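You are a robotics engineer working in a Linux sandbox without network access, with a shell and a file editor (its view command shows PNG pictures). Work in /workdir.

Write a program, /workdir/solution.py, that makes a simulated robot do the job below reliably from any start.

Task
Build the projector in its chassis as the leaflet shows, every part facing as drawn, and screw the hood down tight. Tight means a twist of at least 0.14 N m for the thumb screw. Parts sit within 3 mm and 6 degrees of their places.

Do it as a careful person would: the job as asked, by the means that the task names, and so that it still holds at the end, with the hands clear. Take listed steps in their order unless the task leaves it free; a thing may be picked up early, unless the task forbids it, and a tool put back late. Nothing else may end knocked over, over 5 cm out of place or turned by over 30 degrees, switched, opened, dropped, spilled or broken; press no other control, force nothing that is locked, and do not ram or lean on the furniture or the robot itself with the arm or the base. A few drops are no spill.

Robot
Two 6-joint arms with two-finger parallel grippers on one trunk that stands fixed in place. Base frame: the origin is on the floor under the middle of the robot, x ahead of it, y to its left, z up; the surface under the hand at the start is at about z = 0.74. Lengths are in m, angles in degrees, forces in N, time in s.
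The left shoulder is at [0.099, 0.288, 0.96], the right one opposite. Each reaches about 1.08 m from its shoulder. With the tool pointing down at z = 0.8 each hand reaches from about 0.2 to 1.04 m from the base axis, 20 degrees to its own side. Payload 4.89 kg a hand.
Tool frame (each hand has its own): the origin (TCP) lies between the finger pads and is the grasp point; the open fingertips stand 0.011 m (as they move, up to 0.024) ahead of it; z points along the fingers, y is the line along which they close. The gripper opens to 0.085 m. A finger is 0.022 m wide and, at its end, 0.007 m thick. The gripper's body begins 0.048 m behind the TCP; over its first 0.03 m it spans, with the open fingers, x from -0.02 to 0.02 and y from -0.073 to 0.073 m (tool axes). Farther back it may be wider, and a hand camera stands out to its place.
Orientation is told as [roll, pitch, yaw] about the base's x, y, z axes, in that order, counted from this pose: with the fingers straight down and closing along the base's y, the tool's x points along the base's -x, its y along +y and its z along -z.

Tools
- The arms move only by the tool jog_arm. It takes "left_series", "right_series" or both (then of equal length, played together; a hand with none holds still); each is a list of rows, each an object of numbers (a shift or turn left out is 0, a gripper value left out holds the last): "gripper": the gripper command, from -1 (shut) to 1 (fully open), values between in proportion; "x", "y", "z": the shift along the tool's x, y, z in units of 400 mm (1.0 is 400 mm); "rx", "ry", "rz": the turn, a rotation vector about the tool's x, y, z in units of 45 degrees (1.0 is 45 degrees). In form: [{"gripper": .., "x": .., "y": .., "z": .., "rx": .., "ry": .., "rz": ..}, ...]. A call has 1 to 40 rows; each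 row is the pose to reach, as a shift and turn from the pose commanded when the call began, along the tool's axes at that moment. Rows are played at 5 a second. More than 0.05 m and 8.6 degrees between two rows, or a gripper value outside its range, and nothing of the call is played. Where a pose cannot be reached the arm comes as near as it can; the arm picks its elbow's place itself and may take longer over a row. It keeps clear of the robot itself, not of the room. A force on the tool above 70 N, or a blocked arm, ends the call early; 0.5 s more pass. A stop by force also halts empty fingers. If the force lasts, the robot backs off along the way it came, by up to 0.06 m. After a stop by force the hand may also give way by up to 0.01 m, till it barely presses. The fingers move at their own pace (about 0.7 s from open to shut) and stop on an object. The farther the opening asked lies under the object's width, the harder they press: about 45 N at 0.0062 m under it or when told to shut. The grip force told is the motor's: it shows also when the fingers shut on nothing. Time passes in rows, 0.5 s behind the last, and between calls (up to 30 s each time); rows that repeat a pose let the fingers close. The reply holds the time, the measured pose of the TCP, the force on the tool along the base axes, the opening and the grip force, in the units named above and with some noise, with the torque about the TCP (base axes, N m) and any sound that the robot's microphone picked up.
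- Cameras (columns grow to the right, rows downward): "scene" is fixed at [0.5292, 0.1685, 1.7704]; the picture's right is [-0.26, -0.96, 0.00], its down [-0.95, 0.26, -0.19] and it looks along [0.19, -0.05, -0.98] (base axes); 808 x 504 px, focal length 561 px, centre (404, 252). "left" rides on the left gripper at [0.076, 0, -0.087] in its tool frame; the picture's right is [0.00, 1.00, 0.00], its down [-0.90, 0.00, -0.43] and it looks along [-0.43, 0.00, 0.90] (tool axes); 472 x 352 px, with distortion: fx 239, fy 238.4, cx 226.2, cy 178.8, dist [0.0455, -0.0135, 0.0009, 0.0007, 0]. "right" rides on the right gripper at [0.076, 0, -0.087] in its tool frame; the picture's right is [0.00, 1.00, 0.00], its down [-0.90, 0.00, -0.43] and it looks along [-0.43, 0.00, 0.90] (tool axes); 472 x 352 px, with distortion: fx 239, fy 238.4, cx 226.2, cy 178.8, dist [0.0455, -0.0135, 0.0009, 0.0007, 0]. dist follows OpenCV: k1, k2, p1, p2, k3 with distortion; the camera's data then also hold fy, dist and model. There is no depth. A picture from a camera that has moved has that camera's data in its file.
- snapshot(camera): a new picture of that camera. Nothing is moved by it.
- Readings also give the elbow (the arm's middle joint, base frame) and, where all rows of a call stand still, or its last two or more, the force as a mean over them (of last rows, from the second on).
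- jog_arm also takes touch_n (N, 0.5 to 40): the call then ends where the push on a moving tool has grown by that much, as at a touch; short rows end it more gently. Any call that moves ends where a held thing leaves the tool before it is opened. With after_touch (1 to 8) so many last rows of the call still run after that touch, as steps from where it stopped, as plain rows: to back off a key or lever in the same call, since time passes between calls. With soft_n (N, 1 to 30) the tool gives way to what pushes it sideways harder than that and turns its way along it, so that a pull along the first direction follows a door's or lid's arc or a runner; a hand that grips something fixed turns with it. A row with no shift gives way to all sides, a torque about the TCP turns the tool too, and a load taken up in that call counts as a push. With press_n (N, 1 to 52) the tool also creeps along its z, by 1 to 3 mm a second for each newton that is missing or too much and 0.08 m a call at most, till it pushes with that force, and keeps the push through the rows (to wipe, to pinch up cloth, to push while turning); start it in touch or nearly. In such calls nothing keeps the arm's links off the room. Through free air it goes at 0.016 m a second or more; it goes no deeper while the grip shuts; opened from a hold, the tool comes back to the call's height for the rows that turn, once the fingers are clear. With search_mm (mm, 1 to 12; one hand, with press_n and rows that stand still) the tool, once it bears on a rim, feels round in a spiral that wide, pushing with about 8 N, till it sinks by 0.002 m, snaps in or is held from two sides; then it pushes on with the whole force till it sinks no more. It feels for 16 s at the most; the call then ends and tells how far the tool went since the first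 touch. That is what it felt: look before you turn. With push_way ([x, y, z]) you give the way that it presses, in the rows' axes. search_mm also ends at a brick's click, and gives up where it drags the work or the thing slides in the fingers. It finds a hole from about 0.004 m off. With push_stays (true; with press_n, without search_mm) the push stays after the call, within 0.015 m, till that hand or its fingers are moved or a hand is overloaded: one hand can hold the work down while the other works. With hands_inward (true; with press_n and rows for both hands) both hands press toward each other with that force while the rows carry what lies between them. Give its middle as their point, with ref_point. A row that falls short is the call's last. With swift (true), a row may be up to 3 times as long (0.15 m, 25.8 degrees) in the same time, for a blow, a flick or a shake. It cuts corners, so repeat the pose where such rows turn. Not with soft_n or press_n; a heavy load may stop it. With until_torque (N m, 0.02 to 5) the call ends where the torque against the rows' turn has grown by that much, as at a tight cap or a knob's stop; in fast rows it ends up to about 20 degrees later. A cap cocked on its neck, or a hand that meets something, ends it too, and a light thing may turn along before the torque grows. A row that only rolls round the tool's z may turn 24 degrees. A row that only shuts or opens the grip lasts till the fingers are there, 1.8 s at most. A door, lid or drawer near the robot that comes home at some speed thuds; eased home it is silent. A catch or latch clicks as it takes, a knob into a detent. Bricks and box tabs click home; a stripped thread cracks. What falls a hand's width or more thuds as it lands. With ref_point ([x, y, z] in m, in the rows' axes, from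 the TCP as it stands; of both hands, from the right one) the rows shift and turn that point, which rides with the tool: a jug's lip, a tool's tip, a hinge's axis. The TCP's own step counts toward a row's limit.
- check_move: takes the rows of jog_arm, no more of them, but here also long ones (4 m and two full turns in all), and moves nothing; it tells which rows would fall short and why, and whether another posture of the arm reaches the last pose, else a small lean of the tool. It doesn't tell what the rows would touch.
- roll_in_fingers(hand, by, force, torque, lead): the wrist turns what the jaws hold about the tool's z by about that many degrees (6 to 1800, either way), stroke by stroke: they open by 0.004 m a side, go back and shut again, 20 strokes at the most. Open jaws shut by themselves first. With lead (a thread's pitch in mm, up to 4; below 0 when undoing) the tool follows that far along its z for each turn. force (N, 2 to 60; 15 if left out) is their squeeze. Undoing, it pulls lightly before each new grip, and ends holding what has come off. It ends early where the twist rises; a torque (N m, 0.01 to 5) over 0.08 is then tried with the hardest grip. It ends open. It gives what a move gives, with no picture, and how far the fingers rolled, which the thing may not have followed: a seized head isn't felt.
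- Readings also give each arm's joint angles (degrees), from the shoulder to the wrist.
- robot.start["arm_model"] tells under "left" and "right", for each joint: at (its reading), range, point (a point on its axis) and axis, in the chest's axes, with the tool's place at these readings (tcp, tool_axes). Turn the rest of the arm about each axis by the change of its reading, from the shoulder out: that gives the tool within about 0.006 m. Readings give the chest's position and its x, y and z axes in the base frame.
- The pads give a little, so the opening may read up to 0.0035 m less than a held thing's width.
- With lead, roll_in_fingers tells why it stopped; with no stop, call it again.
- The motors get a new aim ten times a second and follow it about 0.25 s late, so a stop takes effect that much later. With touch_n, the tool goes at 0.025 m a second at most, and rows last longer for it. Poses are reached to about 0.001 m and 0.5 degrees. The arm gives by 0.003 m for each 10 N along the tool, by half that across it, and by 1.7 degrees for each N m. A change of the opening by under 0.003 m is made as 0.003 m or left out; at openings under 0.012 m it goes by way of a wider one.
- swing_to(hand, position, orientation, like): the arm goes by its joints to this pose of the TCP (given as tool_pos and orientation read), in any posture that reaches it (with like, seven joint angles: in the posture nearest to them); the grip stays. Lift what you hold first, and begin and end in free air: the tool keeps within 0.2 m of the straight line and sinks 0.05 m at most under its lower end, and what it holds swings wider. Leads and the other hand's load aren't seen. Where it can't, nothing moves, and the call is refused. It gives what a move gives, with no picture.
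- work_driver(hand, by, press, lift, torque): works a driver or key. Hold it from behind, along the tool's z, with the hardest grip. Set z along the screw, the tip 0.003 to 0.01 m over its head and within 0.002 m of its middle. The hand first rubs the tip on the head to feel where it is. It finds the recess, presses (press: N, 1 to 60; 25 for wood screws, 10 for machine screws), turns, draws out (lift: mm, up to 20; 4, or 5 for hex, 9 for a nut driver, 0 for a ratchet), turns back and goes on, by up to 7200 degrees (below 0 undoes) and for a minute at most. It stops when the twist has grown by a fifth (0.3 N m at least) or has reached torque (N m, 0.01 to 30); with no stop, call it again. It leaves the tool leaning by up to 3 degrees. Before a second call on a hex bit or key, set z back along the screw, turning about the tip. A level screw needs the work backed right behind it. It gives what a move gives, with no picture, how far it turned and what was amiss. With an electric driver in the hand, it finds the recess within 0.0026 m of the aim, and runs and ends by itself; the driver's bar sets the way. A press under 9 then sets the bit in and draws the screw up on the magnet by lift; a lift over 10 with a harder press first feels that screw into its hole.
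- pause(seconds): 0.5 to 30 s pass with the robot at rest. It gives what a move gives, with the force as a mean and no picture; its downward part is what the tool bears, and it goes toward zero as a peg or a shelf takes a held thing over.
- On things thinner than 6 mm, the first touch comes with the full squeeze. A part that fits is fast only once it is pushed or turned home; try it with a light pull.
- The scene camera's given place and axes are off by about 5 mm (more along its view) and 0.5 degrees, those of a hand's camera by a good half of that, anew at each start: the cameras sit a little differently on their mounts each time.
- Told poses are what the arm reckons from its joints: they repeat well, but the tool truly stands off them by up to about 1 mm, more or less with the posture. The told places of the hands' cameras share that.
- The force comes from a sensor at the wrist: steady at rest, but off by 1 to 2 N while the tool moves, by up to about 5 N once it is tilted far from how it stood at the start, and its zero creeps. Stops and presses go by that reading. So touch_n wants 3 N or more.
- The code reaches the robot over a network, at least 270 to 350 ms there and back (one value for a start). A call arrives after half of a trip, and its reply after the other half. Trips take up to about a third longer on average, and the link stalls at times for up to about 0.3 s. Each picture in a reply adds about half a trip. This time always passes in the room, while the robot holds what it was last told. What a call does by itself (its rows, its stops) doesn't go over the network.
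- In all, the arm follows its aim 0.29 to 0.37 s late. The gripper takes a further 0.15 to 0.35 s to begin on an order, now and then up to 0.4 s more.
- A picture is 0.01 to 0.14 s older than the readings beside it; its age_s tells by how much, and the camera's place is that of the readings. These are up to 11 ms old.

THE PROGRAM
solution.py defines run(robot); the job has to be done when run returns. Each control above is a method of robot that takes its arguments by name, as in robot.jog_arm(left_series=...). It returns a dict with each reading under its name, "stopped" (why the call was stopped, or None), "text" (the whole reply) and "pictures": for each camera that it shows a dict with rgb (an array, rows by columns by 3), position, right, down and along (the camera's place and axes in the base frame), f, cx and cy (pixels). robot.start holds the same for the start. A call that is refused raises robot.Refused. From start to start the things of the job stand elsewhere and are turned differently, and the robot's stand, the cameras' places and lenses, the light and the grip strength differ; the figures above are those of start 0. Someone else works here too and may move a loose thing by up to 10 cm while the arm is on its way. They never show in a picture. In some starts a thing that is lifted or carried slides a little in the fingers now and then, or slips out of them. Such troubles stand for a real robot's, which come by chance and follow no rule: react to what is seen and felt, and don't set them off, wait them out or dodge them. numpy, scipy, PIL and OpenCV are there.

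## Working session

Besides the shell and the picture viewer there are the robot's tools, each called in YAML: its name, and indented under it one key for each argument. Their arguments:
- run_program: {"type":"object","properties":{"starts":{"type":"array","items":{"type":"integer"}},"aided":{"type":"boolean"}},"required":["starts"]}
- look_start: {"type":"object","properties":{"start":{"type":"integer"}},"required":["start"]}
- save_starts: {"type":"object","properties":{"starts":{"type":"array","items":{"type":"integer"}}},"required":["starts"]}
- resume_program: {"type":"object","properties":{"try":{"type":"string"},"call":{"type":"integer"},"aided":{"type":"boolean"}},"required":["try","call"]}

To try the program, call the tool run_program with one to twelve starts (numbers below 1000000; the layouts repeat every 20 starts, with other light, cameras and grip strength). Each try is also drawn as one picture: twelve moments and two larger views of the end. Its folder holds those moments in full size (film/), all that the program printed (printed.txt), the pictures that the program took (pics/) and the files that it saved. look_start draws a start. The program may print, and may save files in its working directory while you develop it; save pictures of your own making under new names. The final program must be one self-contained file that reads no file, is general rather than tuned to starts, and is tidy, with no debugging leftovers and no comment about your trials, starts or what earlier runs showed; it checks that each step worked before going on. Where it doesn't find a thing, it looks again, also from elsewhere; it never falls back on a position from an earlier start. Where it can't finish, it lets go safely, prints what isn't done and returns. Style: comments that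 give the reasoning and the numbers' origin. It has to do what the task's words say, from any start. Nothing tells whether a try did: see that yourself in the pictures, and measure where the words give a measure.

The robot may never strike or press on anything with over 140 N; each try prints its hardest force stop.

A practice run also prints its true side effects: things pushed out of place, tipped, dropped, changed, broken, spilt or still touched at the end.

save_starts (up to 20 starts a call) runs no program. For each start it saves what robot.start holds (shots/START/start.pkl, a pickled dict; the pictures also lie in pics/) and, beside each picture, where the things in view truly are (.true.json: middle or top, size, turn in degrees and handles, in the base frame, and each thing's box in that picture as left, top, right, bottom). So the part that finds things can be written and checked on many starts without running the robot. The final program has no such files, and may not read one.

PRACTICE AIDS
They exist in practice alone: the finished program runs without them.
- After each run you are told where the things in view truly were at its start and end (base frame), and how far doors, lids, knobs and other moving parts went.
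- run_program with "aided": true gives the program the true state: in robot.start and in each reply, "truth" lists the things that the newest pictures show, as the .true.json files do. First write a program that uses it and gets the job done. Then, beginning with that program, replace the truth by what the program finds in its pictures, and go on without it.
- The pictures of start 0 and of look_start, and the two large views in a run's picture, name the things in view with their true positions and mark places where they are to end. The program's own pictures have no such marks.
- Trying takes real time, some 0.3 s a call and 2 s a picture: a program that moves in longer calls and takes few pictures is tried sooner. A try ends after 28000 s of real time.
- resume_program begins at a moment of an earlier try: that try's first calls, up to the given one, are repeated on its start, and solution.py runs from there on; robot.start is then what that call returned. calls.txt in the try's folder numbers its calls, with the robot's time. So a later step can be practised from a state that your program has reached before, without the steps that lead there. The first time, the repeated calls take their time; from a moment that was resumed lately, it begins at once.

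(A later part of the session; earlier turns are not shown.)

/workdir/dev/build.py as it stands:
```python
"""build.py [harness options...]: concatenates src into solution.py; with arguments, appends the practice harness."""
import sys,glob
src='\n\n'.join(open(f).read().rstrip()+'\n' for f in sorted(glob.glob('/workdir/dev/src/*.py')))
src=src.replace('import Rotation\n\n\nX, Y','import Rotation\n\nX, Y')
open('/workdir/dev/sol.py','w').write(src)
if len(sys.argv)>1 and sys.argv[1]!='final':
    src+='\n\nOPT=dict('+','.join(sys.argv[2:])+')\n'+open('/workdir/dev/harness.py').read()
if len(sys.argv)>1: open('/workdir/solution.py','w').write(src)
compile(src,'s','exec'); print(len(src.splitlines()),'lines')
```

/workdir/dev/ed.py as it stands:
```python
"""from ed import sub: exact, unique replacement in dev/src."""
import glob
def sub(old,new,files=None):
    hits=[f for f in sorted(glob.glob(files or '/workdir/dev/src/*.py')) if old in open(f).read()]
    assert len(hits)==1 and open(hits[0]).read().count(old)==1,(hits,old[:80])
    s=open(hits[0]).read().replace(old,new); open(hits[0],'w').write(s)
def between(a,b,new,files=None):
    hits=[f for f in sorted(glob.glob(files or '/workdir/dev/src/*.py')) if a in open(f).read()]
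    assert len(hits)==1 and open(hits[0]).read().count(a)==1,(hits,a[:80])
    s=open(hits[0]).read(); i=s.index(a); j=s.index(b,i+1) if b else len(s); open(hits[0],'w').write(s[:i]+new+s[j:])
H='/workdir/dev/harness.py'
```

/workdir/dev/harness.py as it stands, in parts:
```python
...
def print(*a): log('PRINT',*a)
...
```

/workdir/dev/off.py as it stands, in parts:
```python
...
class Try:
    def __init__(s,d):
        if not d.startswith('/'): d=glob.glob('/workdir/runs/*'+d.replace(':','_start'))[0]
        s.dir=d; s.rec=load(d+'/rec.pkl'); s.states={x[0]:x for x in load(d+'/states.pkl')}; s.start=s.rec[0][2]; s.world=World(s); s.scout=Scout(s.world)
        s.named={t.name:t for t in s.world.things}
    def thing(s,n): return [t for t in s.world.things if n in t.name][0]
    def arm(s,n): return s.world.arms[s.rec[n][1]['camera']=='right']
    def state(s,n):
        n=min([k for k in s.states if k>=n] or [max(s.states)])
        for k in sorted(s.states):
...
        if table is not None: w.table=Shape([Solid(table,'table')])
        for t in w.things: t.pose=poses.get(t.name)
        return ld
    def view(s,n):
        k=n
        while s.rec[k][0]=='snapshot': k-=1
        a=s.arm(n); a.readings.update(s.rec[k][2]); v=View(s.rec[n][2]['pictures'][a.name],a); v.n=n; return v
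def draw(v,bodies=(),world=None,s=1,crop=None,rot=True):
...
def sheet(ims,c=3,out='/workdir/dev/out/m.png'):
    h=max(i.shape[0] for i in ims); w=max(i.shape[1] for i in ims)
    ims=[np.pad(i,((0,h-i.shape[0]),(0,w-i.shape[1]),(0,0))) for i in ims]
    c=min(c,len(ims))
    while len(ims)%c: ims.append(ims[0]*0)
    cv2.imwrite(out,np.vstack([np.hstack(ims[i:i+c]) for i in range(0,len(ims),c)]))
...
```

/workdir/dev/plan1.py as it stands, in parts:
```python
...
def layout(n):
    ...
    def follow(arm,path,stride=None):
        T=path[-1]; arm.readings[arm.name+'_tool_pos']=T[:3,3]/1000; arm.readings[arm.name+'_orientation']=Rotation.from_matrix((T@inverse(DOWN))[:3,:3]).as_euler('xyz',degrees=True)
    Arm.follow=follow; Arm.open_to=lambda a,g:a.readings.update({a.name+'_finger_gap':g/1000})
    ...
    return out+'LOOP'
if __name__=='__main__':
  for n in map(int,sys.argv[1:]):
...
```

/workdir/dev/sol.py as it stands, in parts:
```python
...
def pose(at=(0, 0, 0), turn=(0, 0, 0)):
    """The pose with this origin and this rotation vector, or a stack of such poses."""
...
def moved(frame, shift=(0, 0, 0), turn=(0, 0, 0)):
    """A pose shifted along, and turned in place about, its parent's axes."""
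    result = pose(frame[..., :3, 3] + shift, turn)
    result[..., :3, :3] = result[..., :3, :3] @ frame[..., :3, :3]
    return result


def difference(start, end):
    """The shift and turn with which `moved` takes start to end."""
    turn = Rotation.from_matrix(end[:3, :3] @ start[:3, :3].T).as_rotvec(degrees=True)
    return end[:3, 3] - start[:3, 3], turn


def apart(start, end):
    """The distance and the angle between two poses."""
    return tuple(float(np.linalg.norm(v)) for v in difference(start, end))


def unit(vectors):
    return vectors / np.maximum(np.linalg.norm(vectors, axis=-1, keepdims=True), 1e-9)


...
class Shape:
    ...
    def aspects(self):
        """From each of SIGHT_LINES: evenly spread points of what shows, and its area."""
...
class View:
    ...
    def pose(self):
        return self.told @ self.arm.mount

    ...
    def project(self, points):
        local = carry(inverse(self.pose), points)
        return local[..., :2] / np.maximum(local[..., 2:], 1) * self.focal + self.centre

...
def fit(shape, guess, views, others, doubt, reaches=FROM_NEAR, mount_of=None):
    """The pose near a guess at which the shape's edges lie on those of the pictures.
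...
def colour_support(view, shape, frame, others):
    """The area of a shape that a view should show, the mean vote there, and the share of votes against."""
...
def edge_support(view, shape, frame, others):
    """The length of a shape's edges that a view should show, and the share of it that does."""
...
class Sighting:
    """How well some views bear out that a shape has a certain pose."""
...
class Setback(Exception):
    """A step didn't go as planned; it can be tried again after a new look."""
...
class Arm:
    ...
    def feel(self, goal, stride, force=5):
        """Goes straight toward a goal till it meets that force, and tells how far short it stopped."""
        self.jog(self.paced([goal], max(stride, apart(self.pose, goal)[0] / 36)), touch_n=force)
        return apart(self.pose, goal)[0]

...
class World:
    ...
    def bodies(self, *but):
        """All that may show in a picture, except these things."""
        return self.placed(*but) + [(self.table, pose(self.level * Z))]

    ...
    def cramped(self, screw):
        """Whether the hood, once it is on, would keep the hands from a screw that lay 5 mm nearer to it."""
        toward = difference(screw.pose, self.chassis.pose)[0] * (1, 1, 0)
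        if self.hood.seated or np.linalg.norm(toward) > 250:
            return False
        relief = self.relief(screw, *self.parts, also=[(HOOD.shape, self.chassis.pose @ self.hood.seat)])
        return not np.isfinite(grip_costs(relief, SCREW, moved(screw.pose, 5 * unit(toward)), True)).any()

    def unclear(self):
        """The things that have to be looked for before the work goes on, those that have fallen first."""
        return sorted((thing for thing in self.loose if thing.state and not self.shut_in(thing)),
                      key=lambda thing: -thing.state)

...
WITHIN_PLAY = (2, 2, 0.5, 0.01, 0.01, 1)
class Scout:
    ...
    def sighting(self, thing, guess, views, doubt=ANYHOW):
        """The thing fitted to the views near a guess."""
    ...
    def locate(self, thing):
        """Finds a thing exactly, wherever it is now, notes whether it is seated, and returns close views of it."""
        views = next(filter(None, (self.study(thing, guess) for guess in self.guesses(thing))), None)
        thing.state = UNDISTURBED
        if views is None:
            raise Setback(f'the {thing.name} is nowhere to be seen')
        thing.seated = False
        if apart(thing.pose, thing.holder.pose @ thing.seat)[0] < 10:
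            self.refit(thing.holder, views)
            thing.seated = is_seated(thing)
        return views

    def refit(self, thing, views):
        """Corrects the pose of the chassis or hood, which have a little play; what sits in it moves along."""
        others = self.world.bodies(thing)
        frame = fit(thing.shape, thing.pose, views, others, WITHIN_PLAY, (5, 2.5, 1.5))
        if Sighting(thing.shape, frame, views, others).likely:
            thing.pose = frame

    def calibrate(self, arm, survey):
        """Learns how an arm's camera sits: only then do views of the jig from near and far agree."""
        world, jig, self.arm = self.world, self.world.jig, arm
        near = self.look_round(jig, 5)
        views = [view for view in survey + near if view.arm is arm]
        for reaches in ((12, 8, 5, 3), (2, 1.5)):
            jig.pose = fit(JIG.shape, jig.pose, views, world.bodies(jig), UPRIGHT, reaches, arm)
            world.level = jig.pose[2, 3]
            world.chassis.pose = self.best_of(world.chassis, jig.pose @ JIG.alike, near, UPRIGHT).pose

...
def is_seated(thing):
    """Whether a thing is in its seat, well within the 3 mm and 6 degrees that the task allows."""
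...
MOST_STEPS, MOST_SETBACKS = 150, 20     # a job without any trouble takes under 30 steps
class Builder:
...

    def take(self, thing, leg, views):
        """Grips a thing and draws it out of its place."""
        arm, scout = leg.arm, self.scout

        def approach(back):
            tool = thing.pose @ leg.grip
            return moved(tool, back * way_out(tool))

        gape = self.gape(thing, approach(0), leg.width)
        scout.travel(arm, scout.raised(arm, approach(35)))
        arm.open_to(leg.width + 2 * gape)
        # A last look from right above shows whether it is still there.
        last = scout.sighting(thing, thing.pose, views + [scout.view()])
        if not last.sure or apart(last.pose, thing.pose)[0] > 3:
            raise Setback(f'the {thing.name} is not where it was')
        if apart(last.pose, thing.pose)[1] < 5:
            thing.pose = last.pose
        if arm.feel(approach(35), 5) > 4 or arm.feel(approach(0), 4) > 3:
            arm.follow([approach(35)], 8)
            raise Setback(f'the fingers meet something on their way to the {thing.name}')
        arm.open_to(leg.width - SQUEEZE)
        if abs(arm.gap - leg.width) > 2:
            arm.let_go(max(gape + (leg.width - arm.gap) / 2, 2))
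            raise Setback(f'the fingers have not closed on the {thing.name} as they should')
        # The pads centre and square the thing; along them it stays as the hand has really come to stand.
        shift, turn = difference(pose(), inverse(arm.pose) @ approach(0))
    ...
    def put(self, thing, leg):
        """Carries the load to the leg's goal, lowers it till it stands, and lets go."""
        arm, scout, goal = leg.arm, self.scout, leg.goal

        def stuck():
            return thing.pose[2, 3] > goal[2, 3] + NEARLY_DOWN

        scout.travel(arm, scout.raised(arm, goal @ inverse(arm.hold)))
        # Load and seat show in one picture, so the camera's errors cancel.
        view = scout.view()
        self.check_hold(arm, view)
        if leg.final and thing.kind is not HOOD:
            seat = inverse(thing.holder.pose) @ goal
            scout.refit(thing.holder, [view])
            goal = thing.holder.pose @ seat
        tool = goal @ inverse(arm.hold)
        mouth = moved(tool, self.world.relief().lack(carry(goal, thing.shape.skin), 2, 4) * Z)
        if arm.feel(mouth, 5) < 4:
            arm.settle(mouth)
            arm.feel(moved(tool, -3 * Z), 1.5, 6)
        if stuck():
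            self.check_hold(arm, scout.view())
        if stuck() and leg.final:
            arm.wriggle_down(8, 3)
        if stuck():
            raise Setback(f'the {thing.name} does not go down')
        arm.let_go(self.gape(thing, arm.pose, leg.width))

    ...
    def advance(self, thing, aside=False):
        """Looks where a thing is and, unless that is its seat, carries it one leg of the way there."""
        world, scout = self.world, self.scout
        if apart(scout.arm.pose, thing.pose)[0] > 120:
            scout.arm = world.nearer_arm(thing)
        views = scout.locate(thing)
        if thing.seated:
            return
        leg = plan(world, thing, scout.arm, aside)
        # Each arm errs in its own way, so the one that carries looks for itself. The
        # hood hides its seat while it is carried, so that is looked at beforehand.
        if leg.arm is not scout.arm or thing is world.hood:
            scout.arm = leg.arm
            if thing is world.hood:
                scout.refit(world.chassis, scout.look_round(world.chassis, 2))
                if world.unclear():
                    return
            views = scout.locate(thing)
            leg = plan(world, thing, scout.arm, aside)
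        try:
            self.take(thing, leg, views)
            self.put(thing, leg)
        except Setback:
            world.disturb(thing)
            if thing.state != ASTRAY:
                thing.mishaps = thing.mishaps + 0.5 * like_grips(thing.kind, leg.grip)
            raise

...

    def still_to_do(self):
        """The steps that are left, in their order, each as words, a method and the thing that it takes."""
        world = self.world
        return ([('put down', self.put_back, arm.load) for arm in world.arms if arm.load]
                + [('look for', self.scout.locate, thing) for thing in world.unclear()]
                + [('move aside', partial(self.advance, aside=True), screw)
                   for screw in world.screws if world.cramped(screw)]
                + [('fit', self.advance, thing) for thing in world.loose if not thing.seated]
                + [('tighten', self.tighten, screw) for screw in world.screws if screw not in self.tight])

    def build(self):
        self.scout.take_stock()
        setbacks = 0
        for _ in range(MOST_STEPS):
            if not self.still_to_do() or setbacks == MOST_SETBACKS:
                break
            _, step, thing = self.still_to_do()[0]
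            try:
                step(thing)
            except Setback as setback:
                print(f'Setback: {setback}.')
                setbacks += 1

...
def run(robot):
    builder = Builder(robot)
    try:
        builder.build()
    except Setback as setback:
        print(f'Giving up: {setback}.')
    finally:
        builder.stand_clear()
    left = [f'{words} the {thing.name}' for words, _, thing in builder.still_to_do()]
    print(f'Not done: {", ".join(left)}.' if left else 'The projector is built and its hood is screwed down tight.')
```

```bash
cd /workdir; N=14 dev/brief 014
```

```text
== 0
238 reply jog_arm ['the left tool went since the first touch: [-.001, .0015, -.0005]']
266 reply jog_arm ['the right tool went since the first touch: [.0008, .0005, .0001]']
402 PRINT The projector is built and its hood is screwed down tight.
402 END pics 109
== 11
272 PRINT Setback: the board is not where it was.
402 PRINT Setback: the second thumb screw has slipped out of the fingers.
483 PRINT The projector is built and its hood is screwed down tight.
483 END pics 129
== 14
180 PRINT Setback: the picture panel is not where it was.
451 PRINT The projector is built and its hood is screwed down tight.
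451 END pics 120
== 18
208 PRINT Setback: the fingers have not closed on the lens unit as they should.
425 PRINT The projector is built and its hood is screwed down tight.
425 END pics 115
== 2
207 ALARM lens unit [1527.96, -1, 1] ERR(-11.3 -102.2 .7 yaw 23)
207 PRINT Setback: the lens unit is not where it was.
212 study FAILED lens unit (581.4 62.5 760.7|0 0 -28.5) ERR(-11.3 -102.2 .7 yaw 23)
428 PRINT The projector is built and its hood is screwed down tight.
428 END pics 119
== 9
83 ALARM funnel [1805.76, -.77, .9] ERR(-8.3 -53.6 2.3 yaw -1)
254 reply jog_arm ['the left tool went since the first touch: [-.0026, .0005, -.0004]', 'stopped in row 5 (left hand): it sank and bears again, or is 
437 PRINT The projector is built and its hood is screwed down tight.
437 END pics 113
```

```bash
cd /workdir; W=260 dev/lg 014:0 215 275; echo; W=260 dev/lg 014:9 232 262
```

```text
219 seen lens unit 2 l (790.2 .9 771.4|0 0 -89.5) s2681 v0.49 e0.83 w0.80 ERR(.1 -1.2 1.4 yaw 0)
219 refit chassis (.4 -.1 -.1|0 0 0) ERR(-.2 -.9 1.5 yaw 0)
219 seated True lens unit (.1 .3 -.6|0 0 .4)
223 seen board 2 l (889.8 233.6 765.8|0 0 -89.4) s2149 v0.94 e0.77 w0.70 ERR(-.2 -1.6 .8 yaw 1)
223 plan board left width 56 final lean 0->0 tip [. . .]
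232 hold (0 0 .1|0 -.1 0) ERR(.4 -.9 .7 yaw 2 tilt 0/1)
232 refit chassis (0 -.2 -.2|0 0 0) ERR(-.2 -1.1 1.3 yaw 0)
236 reply jog_arm ["stopped in row 9 (left hand): touch"]
237 hold (.1 0 .1|0 0 .1) ERR(.3 -1.1 .3 yaw 1 tilt 0/1)
238 reply jog_arm ['the left tool went since the first touch: [-.001, .0015, -.0005]']
238 let go board in seat (-.6 1.3 -1.1|.5 -.8 -2) F [ 6. -1.6 1.2] gape 5 ERR(-.7 -.9 .2 yaw -1 tilt 1/0)
245 seen board 2 l (783.9 67.9 771|0 0 -1.1) s2762 v0.69 e0.85 w0.75 ERR(0 -1.1 1 yaw -0)
245 refit chassis (.2 .4 -.2|0 0 -.4) ERR(0 -.7 1.1 yaw -0)
245 seated True board (-.1 .4 0|0 0 -.8)
250 seen fan 2 r (741.6 -78.8 761.4|0 0 -5.3) s3290 v0.86 e0.89 w0.89 ERR(-.4 -.8 1.4 yaw 180)
250 plan fan right width 40 final lean 15->15 tip [. . .]
260 hold (-.6 0 -.5|0 .1 0) ERR(-.5 -1.1 2 yaw 180)
260 refit chassis (.1 .3 .4|0 0 0) ERR(0 -.5 1.4 yaw -0)
264 reply jog_arm ["stopped in row 8 (right hand): touch"]
265 hold (.3 0 .3|0 -.1 0) ERR(-.6 -.9 1.7 yaw -180)
266 reply jog_arm ['the right tool went since the first touch: [.0008, .0005, .0001]']
266 let go fan in seat (.3 .4 .3|.7 -.7 -179.5) F [-4.6 -5.7 11.1] gape 3 ERR(-.2 -1.6 1.7 yaw -180 tilt 1/1)
273 seen fan 2 r (796.7 125.7 771.6|0 0 90.7) s2183 v0.49 e0.89 w0.83 ERR(-.3 -1.3 1.6 yaw -179)
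273 refit chassis (.3 0 -.4|0 0 .4) ERR(-.7 -.4 1 yaw 0)
273 seated True fan (-.2 .4 .6|0 0 -179.3)

234 seen lens unit 2 r (690 -150 772.1|0 0 -90) s2145 v0.37 e0.80 w0.76 ERR(-1.1 -1 2.1 yaw 0)
234 refit chassis (-.3 0 .3|0 0 .1) ERR(-.1 -.5 2.1 yaw 0)
234 seated True lens unit (.4 0 -.5|0 0 0)
239 seen board 2 l (789.3 84.4 767.5|0 0 -90.1) s2506 v0.72 e0.87 w0.87 ERR(-.7 -.7 2.5 yaw -0)
239 plan board left width 56 final lean 0->0 tip [. . .]
248 hold (.4 0 .3|.1 -.1 -.1) ERR(-.1 -.1 2.1 yaw 0)
248 refit chassis (.5 -.2 -.1|0 0 -.1) ERR(.4 -.7 2 yaw -0)
252 reply jog_arm ["stopped in row 8 (left hand): touch"]
253 hold (-.1 0 -.1|0 0 0) ERR(-.2 -.1 2.4 yaw 0)
254 reply jog_arm ['the left tool went since the first touch: [-.0026, .0005, -.0004]', 'stopped in row 5 (left hand): it sank and bears again, or is held from two sides; the commanded pose is now the measured one']
254 let go board in seat (-2 .8 -.2|-.2 -.9 .2) F [-.2 -.1 .7] gape 5 ERR(-.5 .2 1.7 yaw 0 tilt 1/3)
261 seen board 2 l (683.4 -83.2 771.7|0 0 -.1) s2850 v0.69 e0.88 w0.80 ERR(-.5 -1.2 1.7 yaw -0)
261 refit chassis (-1.1 .5 -.2|0 0 .1) ERR(-.7 -1.2 1.8 yaw 0)
261 seated True board (.1 0 0|0 0 -.1)
```

```bash
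cd /workdir; cat > dev/calls.py <<'EOF'
"""calls.py RUN a b: tool pose, force for each call"""
import sys,glob,pickle,numpy as np
def load(run):
    d=glob.glob('/workdir/runs/*'+run.replace(':','_start'))[0]
    f=open(d+'/rec.pkl','rb'); out=[]
    while True:
        try: out.append(pickle.load(f))
        except EOFError: return out
if __name__=='__main__':
    R=load(sys.argv[1]); a,b=int(sys.argv[2]),int(sys.argv[3])
    for n in range(a,b+1):
        name,kw,r=R[n]
        h='left' if 'left_series' in kw or kw.get('camera')=='left' or kw.get('hand')=='left' else 'right'
        rows=kw.get(h+'_series',[])
        s=f"{n} {name} {h} rows {len(rows)} {({k:v for k,v in kw.items() if 'series' not in k and k!='camera'})}"
        if rows: s+=' last '+str({k:round(v*(400 if k in 'xyz' else 45 if k!='gripper' else 1),1) for k,v in rows[-1].items()})
        if h+'_tool_pos' in r: s+=f" -> {np.round(np.array(r[h+'_tool_pos'])*1000,1)} {r[h+'_orientation']} F{r[h+'_contact_force']} gap {r[h+'_finger_gap']}"
        if len(sys.argv)>4:
            s+=' '+str([(np.round(np.array(t['centre'])*1000,1).tolist(),t['yaw'],t['tilt']) for t in r.get('truth') or [] if sys.argv[4] in t['name']])
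        print(s.replace("'",''), (r.get('stopped') or '')[:30])
EOF
python dev/calls.py 014:0 232 239 board; python dev/calls.py 014:0 260 267 fan; python dev/calls.py 014:9 248 255 board
```

```text
232 snapshot left rows 0 {} [([782.0, 68.0, 833.0], -2.0, 1)] 
233 jog_arm left rows 11 {touch_n: 5} last {x: -1.6, y: -0.2, z: 42.5, rx: -0.2, ry: 0.4, rz: -0.5} -> [783.3  66.7 811.4] [0.3, -0.1, 0.1] F[-0.4, 1.2, -0.3] gap 0.056 [([783.0, 67.0, 791.0], -1.0, 1)] 
234 jog_arm left rows 3 {} last {x: -0.3, y: 0.2, z: 0.3, rx: 0.3, ry: 0.4, rz: 0.0} -> [783.9  67.8 810.7] [-0.1, 0.5, 0.1] F[-0.5, 0.8, 0.0] gap 0.056 [([783.0, 68.0, 790.0], -1.0, 1)] 
235 jog_arm left rows 3 {} last {x: 0.3, y: -0.9, z: -0.4, rx: -0.1, ry: -0.2, rz: 0.0} -> [783.4  66.8 811.5] [-0.1, 0.6, 0.1] F[-0.5, 0.7, -0.1] gap 0.056 [([783.0, 67.0, 791.0], -1.0, 1)] 
236 jog_arm left rows 18 {touch_n: 6} last {x: -0.5, y: 0.1, z: 23.2, rx: -0.1, ry: -0.3, rz: 0.0} -> [784.1  66.9 803.3] [0.0, 0.4, 0.5] F[0.1, 1.2, 0.5] gap 0.056 [([784.0, 68.0, 783.0], -1.0, 1)] stopped in row 9 (left hand): 
237 snapshot left rows 0 {} [([784.0, 68.0, 783.0], -1.0, 1)] 
238 jog_arm left rows 5 {press_n: 8, search_mm: 3, push_way: [-0.006981260297961431, -6.776263578034403e-21, 0.9999756307053949]} last {x: 0.0, y: 0.0, z: -0.0, rx: 0.0, ry: 0.0, rz: 0.0} -> [782.8  68.  790.2] [0.5, -0.5, -1.8] F[6.0, -1.6, 1.2] gap 0.056 [([784.0, 69.0, 770.0], -1.0, 0)] 
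239 jog_arm left rows 1 {} last {gripper: 0.6} -> [782.8  68.  790.2] [0.5, -0.5, -1.8] F[0.0, 0.9, -0.1] gap 0.0657 [([784.0, 69.0, 770.0], -1.0, 0)] 
260 snapshot right rows 0 {} [([797.0, 127.0, 832.0], -90.0, 0)] 
261 jog_arm right rows 12 {touch_n: 5} last {x: 13.1, y: -0.0, z: 47.0, rx: 0.3, ry: -0.3, rz: 0.1} -> [796.6 121.5 805.6] [-0.3, -15.5, 89.8] F[0.5, -0.1, 1.6] gap 0.04 [([797.0, 127.0, 784.0], -90.0, 1)] 
262 jog_arm right rows 3 {} last {x: 0.7, y: -0.1, z: 0.1, rx: -0.3, ry: 0.0, rz: 0.1} -> [796.6 120.5 805.6] [0.3, -15.2, 89.7] F[0.0, 0.1, 1.0] gap 0.04 [([797.0, 126.0, 784.0], -90.0, 0)] 
263 jog_arm right rows 3 {} last {x: -0.2, y: -0.1, z: 0.4, rx: 0.3, ry: -0.3, rz: 0.1} -> [797.5 120.9 805.2] [0.2, -15.7, 89.7] F[0.6, 0.2, 0.8] gap 0.04 [([797.0, 127.0, 783.0], -90.0, 0)] 
264 jog_arm right rows 14 {touch_n: 6} last {x: 4.6, y: 0.8, z: 16.0, rx: 0.2, ry: 0.2, rz: 0.1} -> [796.5 120.3 799.2] [-0.3, -15.5, 89.3] F[0.5, 0.5, 0.9] gap 0.04 [([797.0, 126.0, 777.0], -91.0, 0)] stopped in row 8 (right hand):
265 snapshot right rows 0 {} [([797.0, 126.0, 777.0], -91.0, 0)] 
266 jog_arm right rows 5 {press_n: 8, search_mm: 3, push_way: [0.26723837607825696, 0.005045534199854873, 0.9636172440007982]} last {x: -0.0, y: 0.0, z: 0.0, rx: 0.0, ry: 0.0, rz: -0.0} -> [797.3 120.9 792.3] [0.5, -14.9, 90.0] F[-4.6, -5.7, 11.1] gap 0.04 [([797.0, 127.0, 770.0], -90.0, 1)] 
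267 jog_arm right rows 1 {} last {gripper: 0.1} -> [797.2 120.9 792.3] [0.5, -14.9, 90.0] F[0.9, -0.2, 0.8] gap 0.0456 [([797.0, 127.0, 770.0], -90.0, 0)] 
248 snapshot left rows 0 {} [([685.0, -84.0, 833.0], 0.0, 0)] 
249 jog_arm left rows 11 {touch_n: 5} last {x: 0.1, y: 0.5, z: 43.3, rx: -0.2, ry: 0.1, rz: 0.1} -> [684.5 -83.8 812.3] [-0.1, 0.3, 0.0] F[0.3, 0.3, 0.4] gap 0.0561 [([684.0, -83.0, 789.0], 0.0, 0)] 
250 jog_arm left rows 3 {} last {x: -0.5, y: 0.1, z: -0.7, rx: -0.2, ry: -0.0, rz: 0.1} -> [684.5 -83.6 813.4] [0.4, 0.3, 0.0] F[0.1, -0.1, 0.5] gap 0.0561 [([684.0, -83.0, 790.0], 0.0, 0)] 
251 jog_arm left rows 3 {} last {x: -0.5, y: -0.1, z: 0.4, rx: 0.3, ry: -0.0, rz: 0.1} -> [685.6 -83.4 813.5] [-0.1, 0.2, 0.0] F[0.2, 0.0, 0.6] gap 0.0561 [([685.0, -83.0, 790.0], 0.0, 0)] 
252 jog_arm left rows 18 {touch_n: 6} last {x: 0.5, y: -0.3, z: 23.4, rx: -0.2, ry: 0.1, rz: 0.1} -> [685.2 -83.1 806.5] [-0.1, 0.3, -0.1] F[0.3, 0.0, -0.2] gap 0.0561 [([685.0, -83.0, 783.0], 0.0, 0)] stopped in row 8 (left hand): 
253 snapshot left rows 0 {} [([685.0, -83.0, 783.0], 0.0, 0)] 
254 jog_arm left rows 5 {press_n: 8, search_mm: 3, push_way: [-0.005235963831419457, 0.0017453044413689106, 0.9999847691815927]} last {x: 0.0, y: 0.0, z: 0.0, rx: -0.0, ry: -0.0, rz: -0.0} -> [682.6 -82.8 792.8] [-0.1, -0.6, 0.0] F[-0.2, -0.1, 0.7] gap 0.0561 [([683.0, -83.0, 770.0], 0.0, 3)] stopped in row 5 (left hand): 
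255 jog_arm left rows 1 {} last {gripper: 0.6} -> [682.6 -82.8 792.7] [-0.1, -0.6, 0.0] F[0.3, 0.3, 0.5] gap 0.066 [([684.0, -82.0, 770.0], 0.0, 0)] 
```

```bash
cd /workdir; cat dev/off.py; ls runs
```

```text
"""Offline access to recorded tries."""
import sys,pickle,subprocess,glob
subprocess.run(['python','/workdir/dev/build.py'],capture_output=True)
sys.path.insert(0,'/workdir/dev')
from sol import *
import sol
np.set_printoptions(suppress=True,linewidth=170,precision=2)
def load(path):
    out=[]
    with open(path,'rb') as f:
        while True:
            try: out.append(pickle.load(f))
            except Exception: return out
def ps(T):
    e=Rotation.from_matrix(T[:3,:3]).as_rotvec(degrees=True); return '(%.1f %.1f %.1f|%.1f %.1f %.1f)'%(*T[:3,3],*e)
class Try:
    def __init__(s,d):
        if not d.startswith('/'): d=glob.glob('/workdir/runs/*'+d.replace(':','_start'))[0]
        s.dir=d; s.rec=load(d+'/rec.pkl'); s.states={x[0]:x for x in load(d+'/states.pkl')}; s.start=s.rec[0][2]; s.world=World(s); s.scout=Scout(s.world)
        s.named={t.name:t for t in s.world.things}
    def thing(s,n): return [t for t in s.world.things if n in t.name][0]
    def arm(s,n): return s.world.arms[s.rec[n][1]['camera']=='right']
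    def state(s,n):
        n=min([k for k in s.states if k>=n] or [max(s.states)])
        for k in sorted(s.states):
            if k<=n: s.arm(k).mount=s.states[k][1]; s.arm(k).zero=(s.states[k]+(np.zeros(3),))[6]
        _,m,level,table,poses,ld=s.states[n][:6]; w=s.world; w.level=level
        if table is not None: w.table=Shape([Solid(table,'table')])
        for t in w.things: t.pose=poses.get(t.name)
        return ld
    def view(s,n):
        k=n
        while s.rec[k][0]=='snapshot': k-=1
        a=s.arm(n); a.readings.update(s.rec[k][2]); v=View(s.rec[n][2]['pictures'][a.name],a); v.n=n; return v
def draw(v,bodies=(),world=None,s=1,crop=None,rot=True):
    x0,y0,x1,y1=crop or (0,0,*v.size)
    im=cv2.resize(v.rgb[y0:y1,x0:x1,::-1].clip(0,255).astype('u1'),None,fx=s,fy=s,interpolation=cv2.INTER_CUBIC); im=(255*(im/255.)**0.8).astype('u1')
    for sh,T in bodies:
        o=Outline(v,sh,T,[b for b in bodies if b[1] is not T or b[0] is not sh]+([(world.table,pose(world.level*Z))] if world and world.table else []))
        if not len(o.index): continue
        _,px,ac,_=o.drawn(T); off,_=o.find(px,ac,3)
        for p,f in zip(px,off): cv2.circle(im,tuple(np.rint(((p-(x0,y0)+.5)*s-.5)*4).astype(int).tolist()),2,(0,255,0) if abs(f)<1.2 else (0,0,255),-1,cv2.LINE_AA,2)
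    if rot: im=im[::-1,::-1].copy()
    cv2.putText(im,str(getattr(v,'n','')),(3,14),0,0.5,(0,255,255),1); return im
def sheet(ims,c=3,out='/workdir/dev/out/m.png'):
    h=max(i.shape[0] for i in ims); w=max(i.shape[1] for i in ims)
    ims=[np.pad(i,((0,h-i.shape[0]),(0,w-i.shape[1]),(0,0))) for i in ims]
    c=min(c,len(ims))
    while len(ims)%c: ims.append(ims[0]*0)
    cv2.imwrite(out,np.vstack([np.hstack(ims[i:i+c]) for i in range(0,len(ims),c)]))
if __name__=='__main__':
    # off.py RUN n1,n2.. [thing to zoom on|-] [state n] [plain]
    t=Try(sys.argv[1]); ims=[]; zoom=sys.argv[3] if len(sys.argv)>3 and sys.argv[3]!='-' else None
    for n in map(int,sys.argv[2].split(',')):
        n=max(k for k in t.states if k<=n)
        t.state(min(k for k in t.states if k>=int(sys.argv[4])) if len(sys.argv)>4 and sys.argv[4]!='-' else n); v=t.view(n); b=[] if 'plain' in sys.argv else t.world.placed()
        if zoom:
            c=np.clip(v.project(t.thing(zoom).pose[:3,3]),80,v.size-80).astype(int); ims.append(draw(v,b,t.world,2.2,(*(c-80),*(c+80))))
        else: ims.append(draw(v,b,t.world))
    sheet(ims,4 if zoom else 3)
002_start3
003_start3
004_start19
005_start13
005_start3
005_start4
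005_start6
006_start13
006_start15
006_start16
006_start18
006_start3
006_start4
006_start6
006_start9
007_start19
008_start19
009_start0
010_start4
011_start0
011_start19
011_start4
012_start10
012_start13
012_start8
013_start10
014_start0
014_start11
014_start14
014_start18
014_start2
014_start9
```

```bash
cd /workdir/dev; cat > last1.py <<'EOF'
from off import *
from multiprocessing import Pool
def one(run):
    t=Try(run); rows=[]
    rng=np.random.default_rng(1)
    for n in sorted(t.states):
        if t.states[n][5]: continue
        prev=t.rec[n-1]
        nxt=t.rec[n+1] if n+1<len(t.rec) else ('',{},{})
        t.state(n); v=t.view(n)
        if v.arm.gap>84 : continue
        tool=v.tool
        th=min(t.world.loose,key=lambda x:np.linalg.norm((x.pose-tool)[:2,3]))
        others=t.world.bodies(th); out=[]
        for d in (0,4,8,16):
            a=rng.uniform(0,6.3); T=moved(th.pose,d*np.array([np.cos(a),np.sin(a),0]))
            c=colour_support(v,th.shape,T,others); e=edge_support(v,th.shape,T,others)
            out.append((c.area/th.shape.aspects.area.mean(),c.votes,c.against,e[0],e[1]))
        rows.append((run,n,th.name,np.array(out)))
    return rows
if __name__=='__main__':
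    R=sum(Pool(6).map(one,sys.argv[1:]),[])
    pickle.dump(R,open('out/last.pkl','wb'))
    for name in sorted({r[2] for r in R}):
        A=np.array([r[3] for r in R if r[2]==name])
        print(name[:18].ljust(18),len(A),'area %.2f'%A[:,0,0].min(),'| true: votes min %.2f against max %.2f edge min %.2f'%(A[:,0,1].min(),A[:,0,2].max(),A[:,0,4].min()),'|',' | '.join('ag %.2f-%.2f e %.2f-%.2f'%(A[:,k,2].min(),A[:,k,2].max(),A[:,k,4].min(),A[:,k,4].max()) for k in (1,2,3)))
    for r in R:
        if r[3][0,4]<.55 or r[3][0,2]>.15: print(r[:3],r[3][0])
EOF
nproc; python last1.py 014:0 014:2 014:9 014:11 014:14 014:18
```

```text
2
board              7 area 0.21 | true: votes min 0.58 against max 0.07 edge min 0.32 | ag 0.04-0.21 e 0.15-0.79 | ag 0.10-0.40 e 0.14-0.69 | ag 0.43-0.96 e 0.07-0.38
fan                6 area 0.80 | true: votes min 0.85 against max 0.05 edge min 0.76 | ag 0.06-0.15 e 0.25-0.44 | ag 0.16-0.29 e 0.19-0.44 | ag 0.45-0.60 e 0.14-0.33
first fresnel lens 6 area 0.33 | true: votes min 0.83 against max 0.01 edge min 0.80 | ag 0.04-0.34 e 0.19-0.72 | ag 0.11-0.70 e 0.19-0.33 | ag 0.26-0.52 e 0.14-0.36
first thumb screw  8 area 0.78 | true: votes min 0.65 against max 0.01 edge min 0.85 | ag 0.11-0.23 e 0.20-0.45 | ag 0.28-0.50 e 0.15-0.35 | ag 0.58-0.85 e 0.06-0.24
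funnel             6 area 0.80 | true: votes min 0.82 against max 0.05 edge min 0.72 | ag 0.04-0.11 e 0.08-0.50 | ag 0.15-0.20 e 0.07-0.49 | ag 0.18-0.46 e 0.13-0.32
hood               6 area 0.85 | true: votes min 0.99 against max 0.00 edge min 0.71 | ag 0.00-0.03 e 0.08-0.68 | ag 0.00-0.08 e 0.11-0.66 | ag 0.03-0.11 e 0.09-0.37
lamp               6 area 0.80 | true: votes min 0.68 against max 0.02 edge min 0.75 | ag 0.08-0.11 e 0.10-0.32 | ag 0.10-0.16 e 0.14-0.66 | ag 0.26-0.37 e 0.24-0.33
lens unit          8 area 0.75 | true: votes min -1.00 against max 1.00 edge min 0.02 | ag 0.06-1.00 e 0.02-0.54 | ag 0.01-1.00 e 0.02-0.34 | ag 0.26-1.00 e 0.03-0.32
mirror             6 area 0.18 | true: votes min 0.87 against max 0.03 edge min 0.61 | ag 0.05-0.61 e 0.08-0.78 | ag 0.07-0.16 e 0.14-0.70 | ag 0.22-1.00 e 0.10-0.23
picture panel      7 area 0.30 | true: votes min 0.55 against max 0.11 edge min 0.30 | ag 0.03-0.33 e 0.18-0.42 | ag 0.13-0.30 e 0.16-0.53 | ag 0.28-0.70 e 0.16-0.36
second fresnel len 6 area 0.20 | true: votes min 0.86 against max 0.01 edge min 0.77 | ag 0.06-0.24 e 0.20-0.42 | ag 0.27-0.78 e 0.19-0.38 | ag 0.33-0.98 e 0.09-0.27
second thumb screw 8 area 0.77 | true: votes min 0.68 against max 0.00 edge min 0.91 | ag 0.14-0.25 e 0.23-0.51 | ag 0.34-0.49 e 0.13-0.35 | ag 0.70-0.88 e 0.05-0.28
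('014:2', 207, 'lens unit') [  0.78  -1.     1.   217.39   0.02]
('014:11', 272, 'board') [  0.21   0.58   0.07 276.33   0.32]
('014:14', 180, 'picture panel') [  0.3    0.61   0.04 328.6    0.3 ]
```

```bash
cd /workdir/dev; cat > last2.py <<'EOF'
from off import *
ims=[]
for run,n,name in (('014:11',272,'board'),('014:14',180,'panel')):
    t=Try(run); t.state(n); v=t.view(n); th=t.thing(name)
    print(np.abs(unit(v.eye-th.pose[:3,3])@th.pose[:3,0]), edge_support(v,th.shape,th.pose,t.world.bodies(th)))
    for d in (-1.5,-1,-.5,.5,1,1.5): print(d,edge_support(v,th.shape,th.pose@pose(d*X),t.world.bodies(th)))
    c=v.project(th.pose[:3,3]).astype(int)
    ims+= [draw(v,b,t.world,6,(*(c-(20,50)),*(c+(20,50)))) for b in ([],[(th.shape,th.pose)])]
sheet(ims,4)
EOF
python last2.py
```

```text
0.016582011738352737 (np.float64(276.33073282493916), np.float64(0.3190252960590063))
-1.5 (np.float64(281.9870411234599), np.float64(0.1889686276837368))
-1 (np.float64(275.7943671535509), np.float64(0.18396133678473808))
-0.5 (np.float64(276.3882671735346), np.float64(0.22044649218981677))
0.5 (np.float64(200.20871447060816), np.float64(0.5076268409802794))
1 (np.float64(169.8130841027931), np.float64(0.6094575360242771))
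1.5 (np.float64(168.9194083338009), np.float64(0.6612144171538378))
0.08149493268416996 (np.float64(328.60122579293545), np.float64(0.29613665855377175))
-1.5 (np.float64(306.8230437789452), np.float64(0.30623604758261497))
-1 (np.float64(306.798505212637), np.float64(0.3798503991613419))
-0.5 (np.float64(308.18728258291264), np.float64(0.2989717362773136))
0.5 (np.float64(337.49962232126416), np.float64(0.4696661679538538))
1 (np.float64(337.84026037309764), np.float64(0.6582620554507705))
1.5 (np.float64(331.26494756099527), np.float64(0.710970529630515))
```

View /workdir/dev/out/m.png

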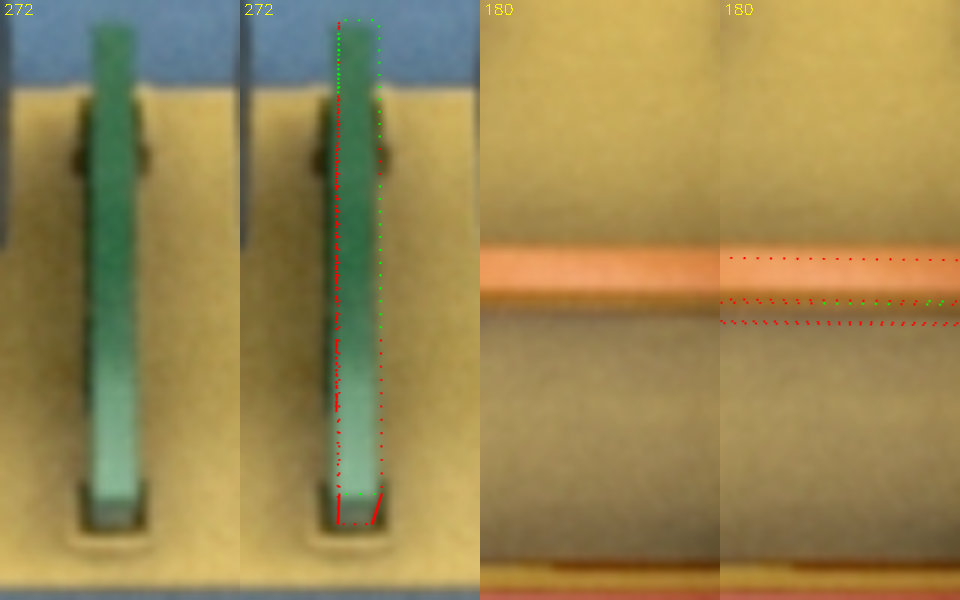

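```bash
cd /workdir/dev; cat > last1.py <<'EOF'
from off import *
from multiprocessing import Pool
def one(run):
    t=Try(run); rows=[]
    rng=np.random.default_rng(1)
    for n in sorted(t.states):
        if t.states[n][5]: continue
        t.state(n); v=t.view(n)
        if v.arm.gap>84 : continue
        tool=v.tool
        th=min(t.world.loose,key=lambda x:np.linalg.norm((x.pose-tool)[:2,3]))
        others=t.world.bodies(th); out=[]
        for d in (0,4,8,16):
            a=rng.uniform(0,6.3); T=moved(th.pose,d*np.array([np.cos(a),np.sin(a),0]))
            F=fit(th.shape,T,[v],others,WITHIN_PLAY,(5,2.5,1.5)); s=Sighting(th.shape,F,[v],others)
            out.append((apart(F,th.pose)[0],s.votes,s.share,*np.concatenate(difference(th.pose,F))))
        rows.append((run,n,th.name,np.array(out)))
    return rows
if __name__=='__main__':
    R=sum(Pool(2).map(one,sys.argv[1:]),[])
    for name in sorted({r[2] for r in R}):
        A=np.array([r[3] for r in R if r[2]==name])
        print(name[:18].ljust(18),len(A),'| true: moved %.1f votes min %.2f edge min %.2f'%(A[:,0,0].max(),A[:,0,1].min(),A[:,0,2].min()),'| wrong&likely:',[(k,)+tuple(a[k,:3].round(2).tolist()) for a in A for k in (1,2,3) if a[k,0]>2.5 and a[k,1]>.3 and a[k,2]>.5])
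    for r in R:
        if r[3][0,2]<.7 or r[3][0,0]>1: print(r[:3],r[3][0])
EOF
python last1.py 014:0 014:2 014:9 014:11 014:14 014:18
```

```text
board              7 | true: moved 1.6 votes min 0.60 edge min 0.73 | wrong&likely: [(2, 7.93, 0.7, 0.67), (2, 7.43, 0.71, 0.76), (1, 3.75, 0.71, 0.8), (2, 7.25, 0.62, 0.8), (2, 7.23, 0.72, 0.77)]
fan                6 | true: moved 0.8 votes min 0.86 edge min 0.92 | wrong&likely: [(2, 4.32, 0.66, 0.53), (2, 7.58, 0.57, 0.64), (2, 6.32, 0.66, 0.65)]
first fresnel lens 6 | true: moved 0.6 votes min 0.85 edge min 0.90 | wrong&likely: [(3, 15.47, 0.42, 0.54), (1, 4.81, 0.79, 0.73), (3, 15.6, 0.44, 0.55), (3, 15.43, 0.42, 0.59), (3, 15.43, 0.47, 0.51)]
first thumb screw  8 | true: moved 0.7 votes min 0.65 edge min 0.93 | wrong&likely: []
funnel             6 | true: moved 0.6 votes min 0.82 edge min 0.72 | wrong&likely: [(2, 7.75, 0.48, 0.52), (2, 6.88, 0.49, 0.62)]
hood               6 | true: moved 0.7 votes min 0.98 edge min 0.90 | wrong&likely: [(2, 7.24, 0.87, 0.53), (2, 8.35, 0.97, 0.71), (3, 15.64, 0.93, 0.56)]
lamp               6 | true: moved 0.7 votes min 0.67 edge min 0.87 | wrong&likely: [(1, 6.03, 0.5, 0.6), (2, 8.76, 0.39, 0.55), (1, 5.97, 0.54, 0.81), (3, 12.08, 0.36, 0.67), (2, 6.58, 0.59, 0.84), (1, 5.63, 0.53, 0.84), (2, 8.39, 0.43, 0.6), (2, 6.08, 0.62, 0.84), (1, 6.21, 0.62, 0.84), (2, 5.92, 0.63, 0.62)]
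lens unit          8 | true: moved 0.7 votes min -1.00 edge min 0.02 | wrong&likely: [(1, 3.09, 0.86, 0.63)]
mirror             6 | true: moved 1.6 votes min 0.88 edge min 0.87 | wrong&likely: [(2, 8.9, 0.65, 0.73), (2, 9.92, 0.56, 0.75), (3, 15.85, 0.36, 0.51), (2, 8.17, 0.62, 0.82), (3, 15.82, 0.39, 0.56), (2, 7.74, 0.69, 0.76), (2, 7.97, 0.77, 0.79), (2, 7.44, 0.69, 0.8), (3, 15.93, 0.39, 0.59)]
picture panel      7 | true: moved 1.9 votes min 0.55 edge min 0.75 | wrong&likely: [(1, 2.51, 0.57, 0.83), (2, 8.06, 0.4, 0.73), (2, 8.45, 0.43, 0.66), (1, 4.68, 0.57, 0.51), (2, 5.01, 0.61, 0.65)]
second fresnel len 6 | true: moved 0.6 votes min 0.89 edge min 0.85 | wrong&likely: [(3, 15.48, 0.43, 0.57), (3, 14.59, 0.46, 0.63), (1, 3.34, 0.78, 0.96), (3, 15.26, 0.45, 0.52)]
second thumb screw 8 | true: moved 0.5 votes min 0.66 edge min 0.94 | wrong&likely: []
('014:2', 207, 'lens unit') [ 0.   -1.    0.02  0.    0.    0.    0.   -0.   -0.  ]
('014:11', 272, 'board') [ 1.61  0.6   0.73  0.38 -1.56 -0.   -0.    0.   -0.72]
('014:14', 180, 'picture panel') [ 1.9   0.62  0.75 -1.43  1.25  0.01  0.   -0.   -0.03]
('014:14', 227, 'mirror') [ 1.6   0.95  0.96 -1.56 -0.37  0.05  0.   -0.   -0.46]
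```

```bash
cd /workdir/dev; cat > /tmp/e.py <<'EOF'
import sys; sys.path.insert(0,'/workdir/dev')
from ed import *
sub('''    def take(self, thing, leg, views):''','''    def take(self, thing, leg):''')
between('''        last = scout.sighting(thing, thing.pose, views + [scout.view()])''','''        if arm.feel(approach(35), 5) > 4''','''        if not scout.refit(thing, [scout.view()]) or thing.state:
            raise Setback(f'the {thing.name} is not where it was')
''')
sub('''            arm.feel(moved(tool, -3 * Z), 1.5, 6)
''','''            # A touch on a chamfer stops the hand as well; a slightly firmer push slides off it.
            for force in (6, 9, 12):
                if stuck():
                    arm.feel(moved(tool, -3 * Z), 1.5, force)
''')
sub('''        views = scout.locate(thing)
        if thing.seated:''','''        scout.locate(thing)
        if thing.seated:''')
sub('''            views = scout.locate(thing)
            leg''','''            scout.locate(thing)
            leg''')
sub('self.take(thing, leg, views)','self.take(thing, leg)')
sub('''"""Finds a thing exactly, wherever it is now, notes whether it is seated, and returns close views of it."""''','''"""Finds a thing exactly, wherever it is now, and notes whether it is seated."""''')
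sub('''            thing.seated = is_seated(thing)
        return views
''','''            thing.seated = is_seated(thing)
''')
between('''        """Corrects the pose of the chassis or hood''','''    def calibrate''','''        """Corrects a thing's pose by a millimetre or two, and tells whether the views show it there."""
        others = self.world.bodies(thing)
        found = Sighting(thing.shape, fit(thing.shape, thing.pose, views, others, WITHIN_PLAY, (5, 2.5, 1.5)),
                         views, others)
        if found.likely:
            thing.pose = found.pose
        return found.likely

''')
between('''    def still_to_do(self):''','''    def build(self):''','''    def unfinished(self):
        """The job's steps that are left, in their order, each as words, a method and the thing that it takes."""
        world = self.world
        return ([('fit', self.advance, thing) for thing in world.loose if not thing.seated]
                + [('tighten', self.tighten, screw) for screw in world.screws if screw not in self.tight])

    def errands(self):
        """What has to be seen to before the job goes on, in the same form."""
        world = self.world
        return ([('put down', self.put_back, arm.load) for arm in world.arms if arm.load]
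                + [('look for', self.scout.locate, thing) for thing in world.unclear()]
                + [('move aside', partial(self.advance, aside=True), screw)
                   for screw in world.screws if world.cramped(screw)])

''')
sub('''            if not self.still_to_do() or setbacks == MOST_SETBACKS:
                break
            _, step, thing = self.still_to_do()[0]
''','''            steps = self.errands() + self.unfinished()
            if not steps or setbacks == MOST_SETBACKS:
                break
            words, step, thing = steps[0]
''')
sub("print(f'Setback: {setback}.')","print(f'Setback in trying to {words} the {thing.name}: {setback}.')")
sub('builder.still_to_do()]','builder.unfinished()]')
EOF
python /tmp/e.py; sed -i 's/Setback|Giving/Setback|Giving/' brief; sed -i "s#s/ tilt 0\\\\/0//'#s/ tilt 0\\\\/0//; s/PRINT Setback in trying to/Setback/; s/ the / /g'#" lg; cat lg; python build.py dev drop=0.3 maxdrops=3 seed=1
```

```text
#!/bin/bash
# lg RUN(012:8) [from call] [to call] [grep -v pattern]
d=$(ls -d /workdir/runs/*${1/:/_start}); awk -v a=${2:-54} -v b=${3:-99999} '{ if (match($0,/^\[ *[0-9]+/)) n=substr($0,2,RLENGTH-1)+0; if (n>=a && n<=b) print }' $d/log.txt | grep -v "^\[.*\]     " | grep -Ev "${4:-^ZZZ}" | sed -E 's/^\[ *([0-9]+) [^]]*\] */\1 /; s/ +/ /g; s/-0\.0\b/0/g; s/\.0\b//g; s/\b0\././g; s/ tilt 0\/0//; s/PRINT Setback in trying to/Setback/; s/ the / /g' | cut -c1-${W:-200}
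1917 lines
```

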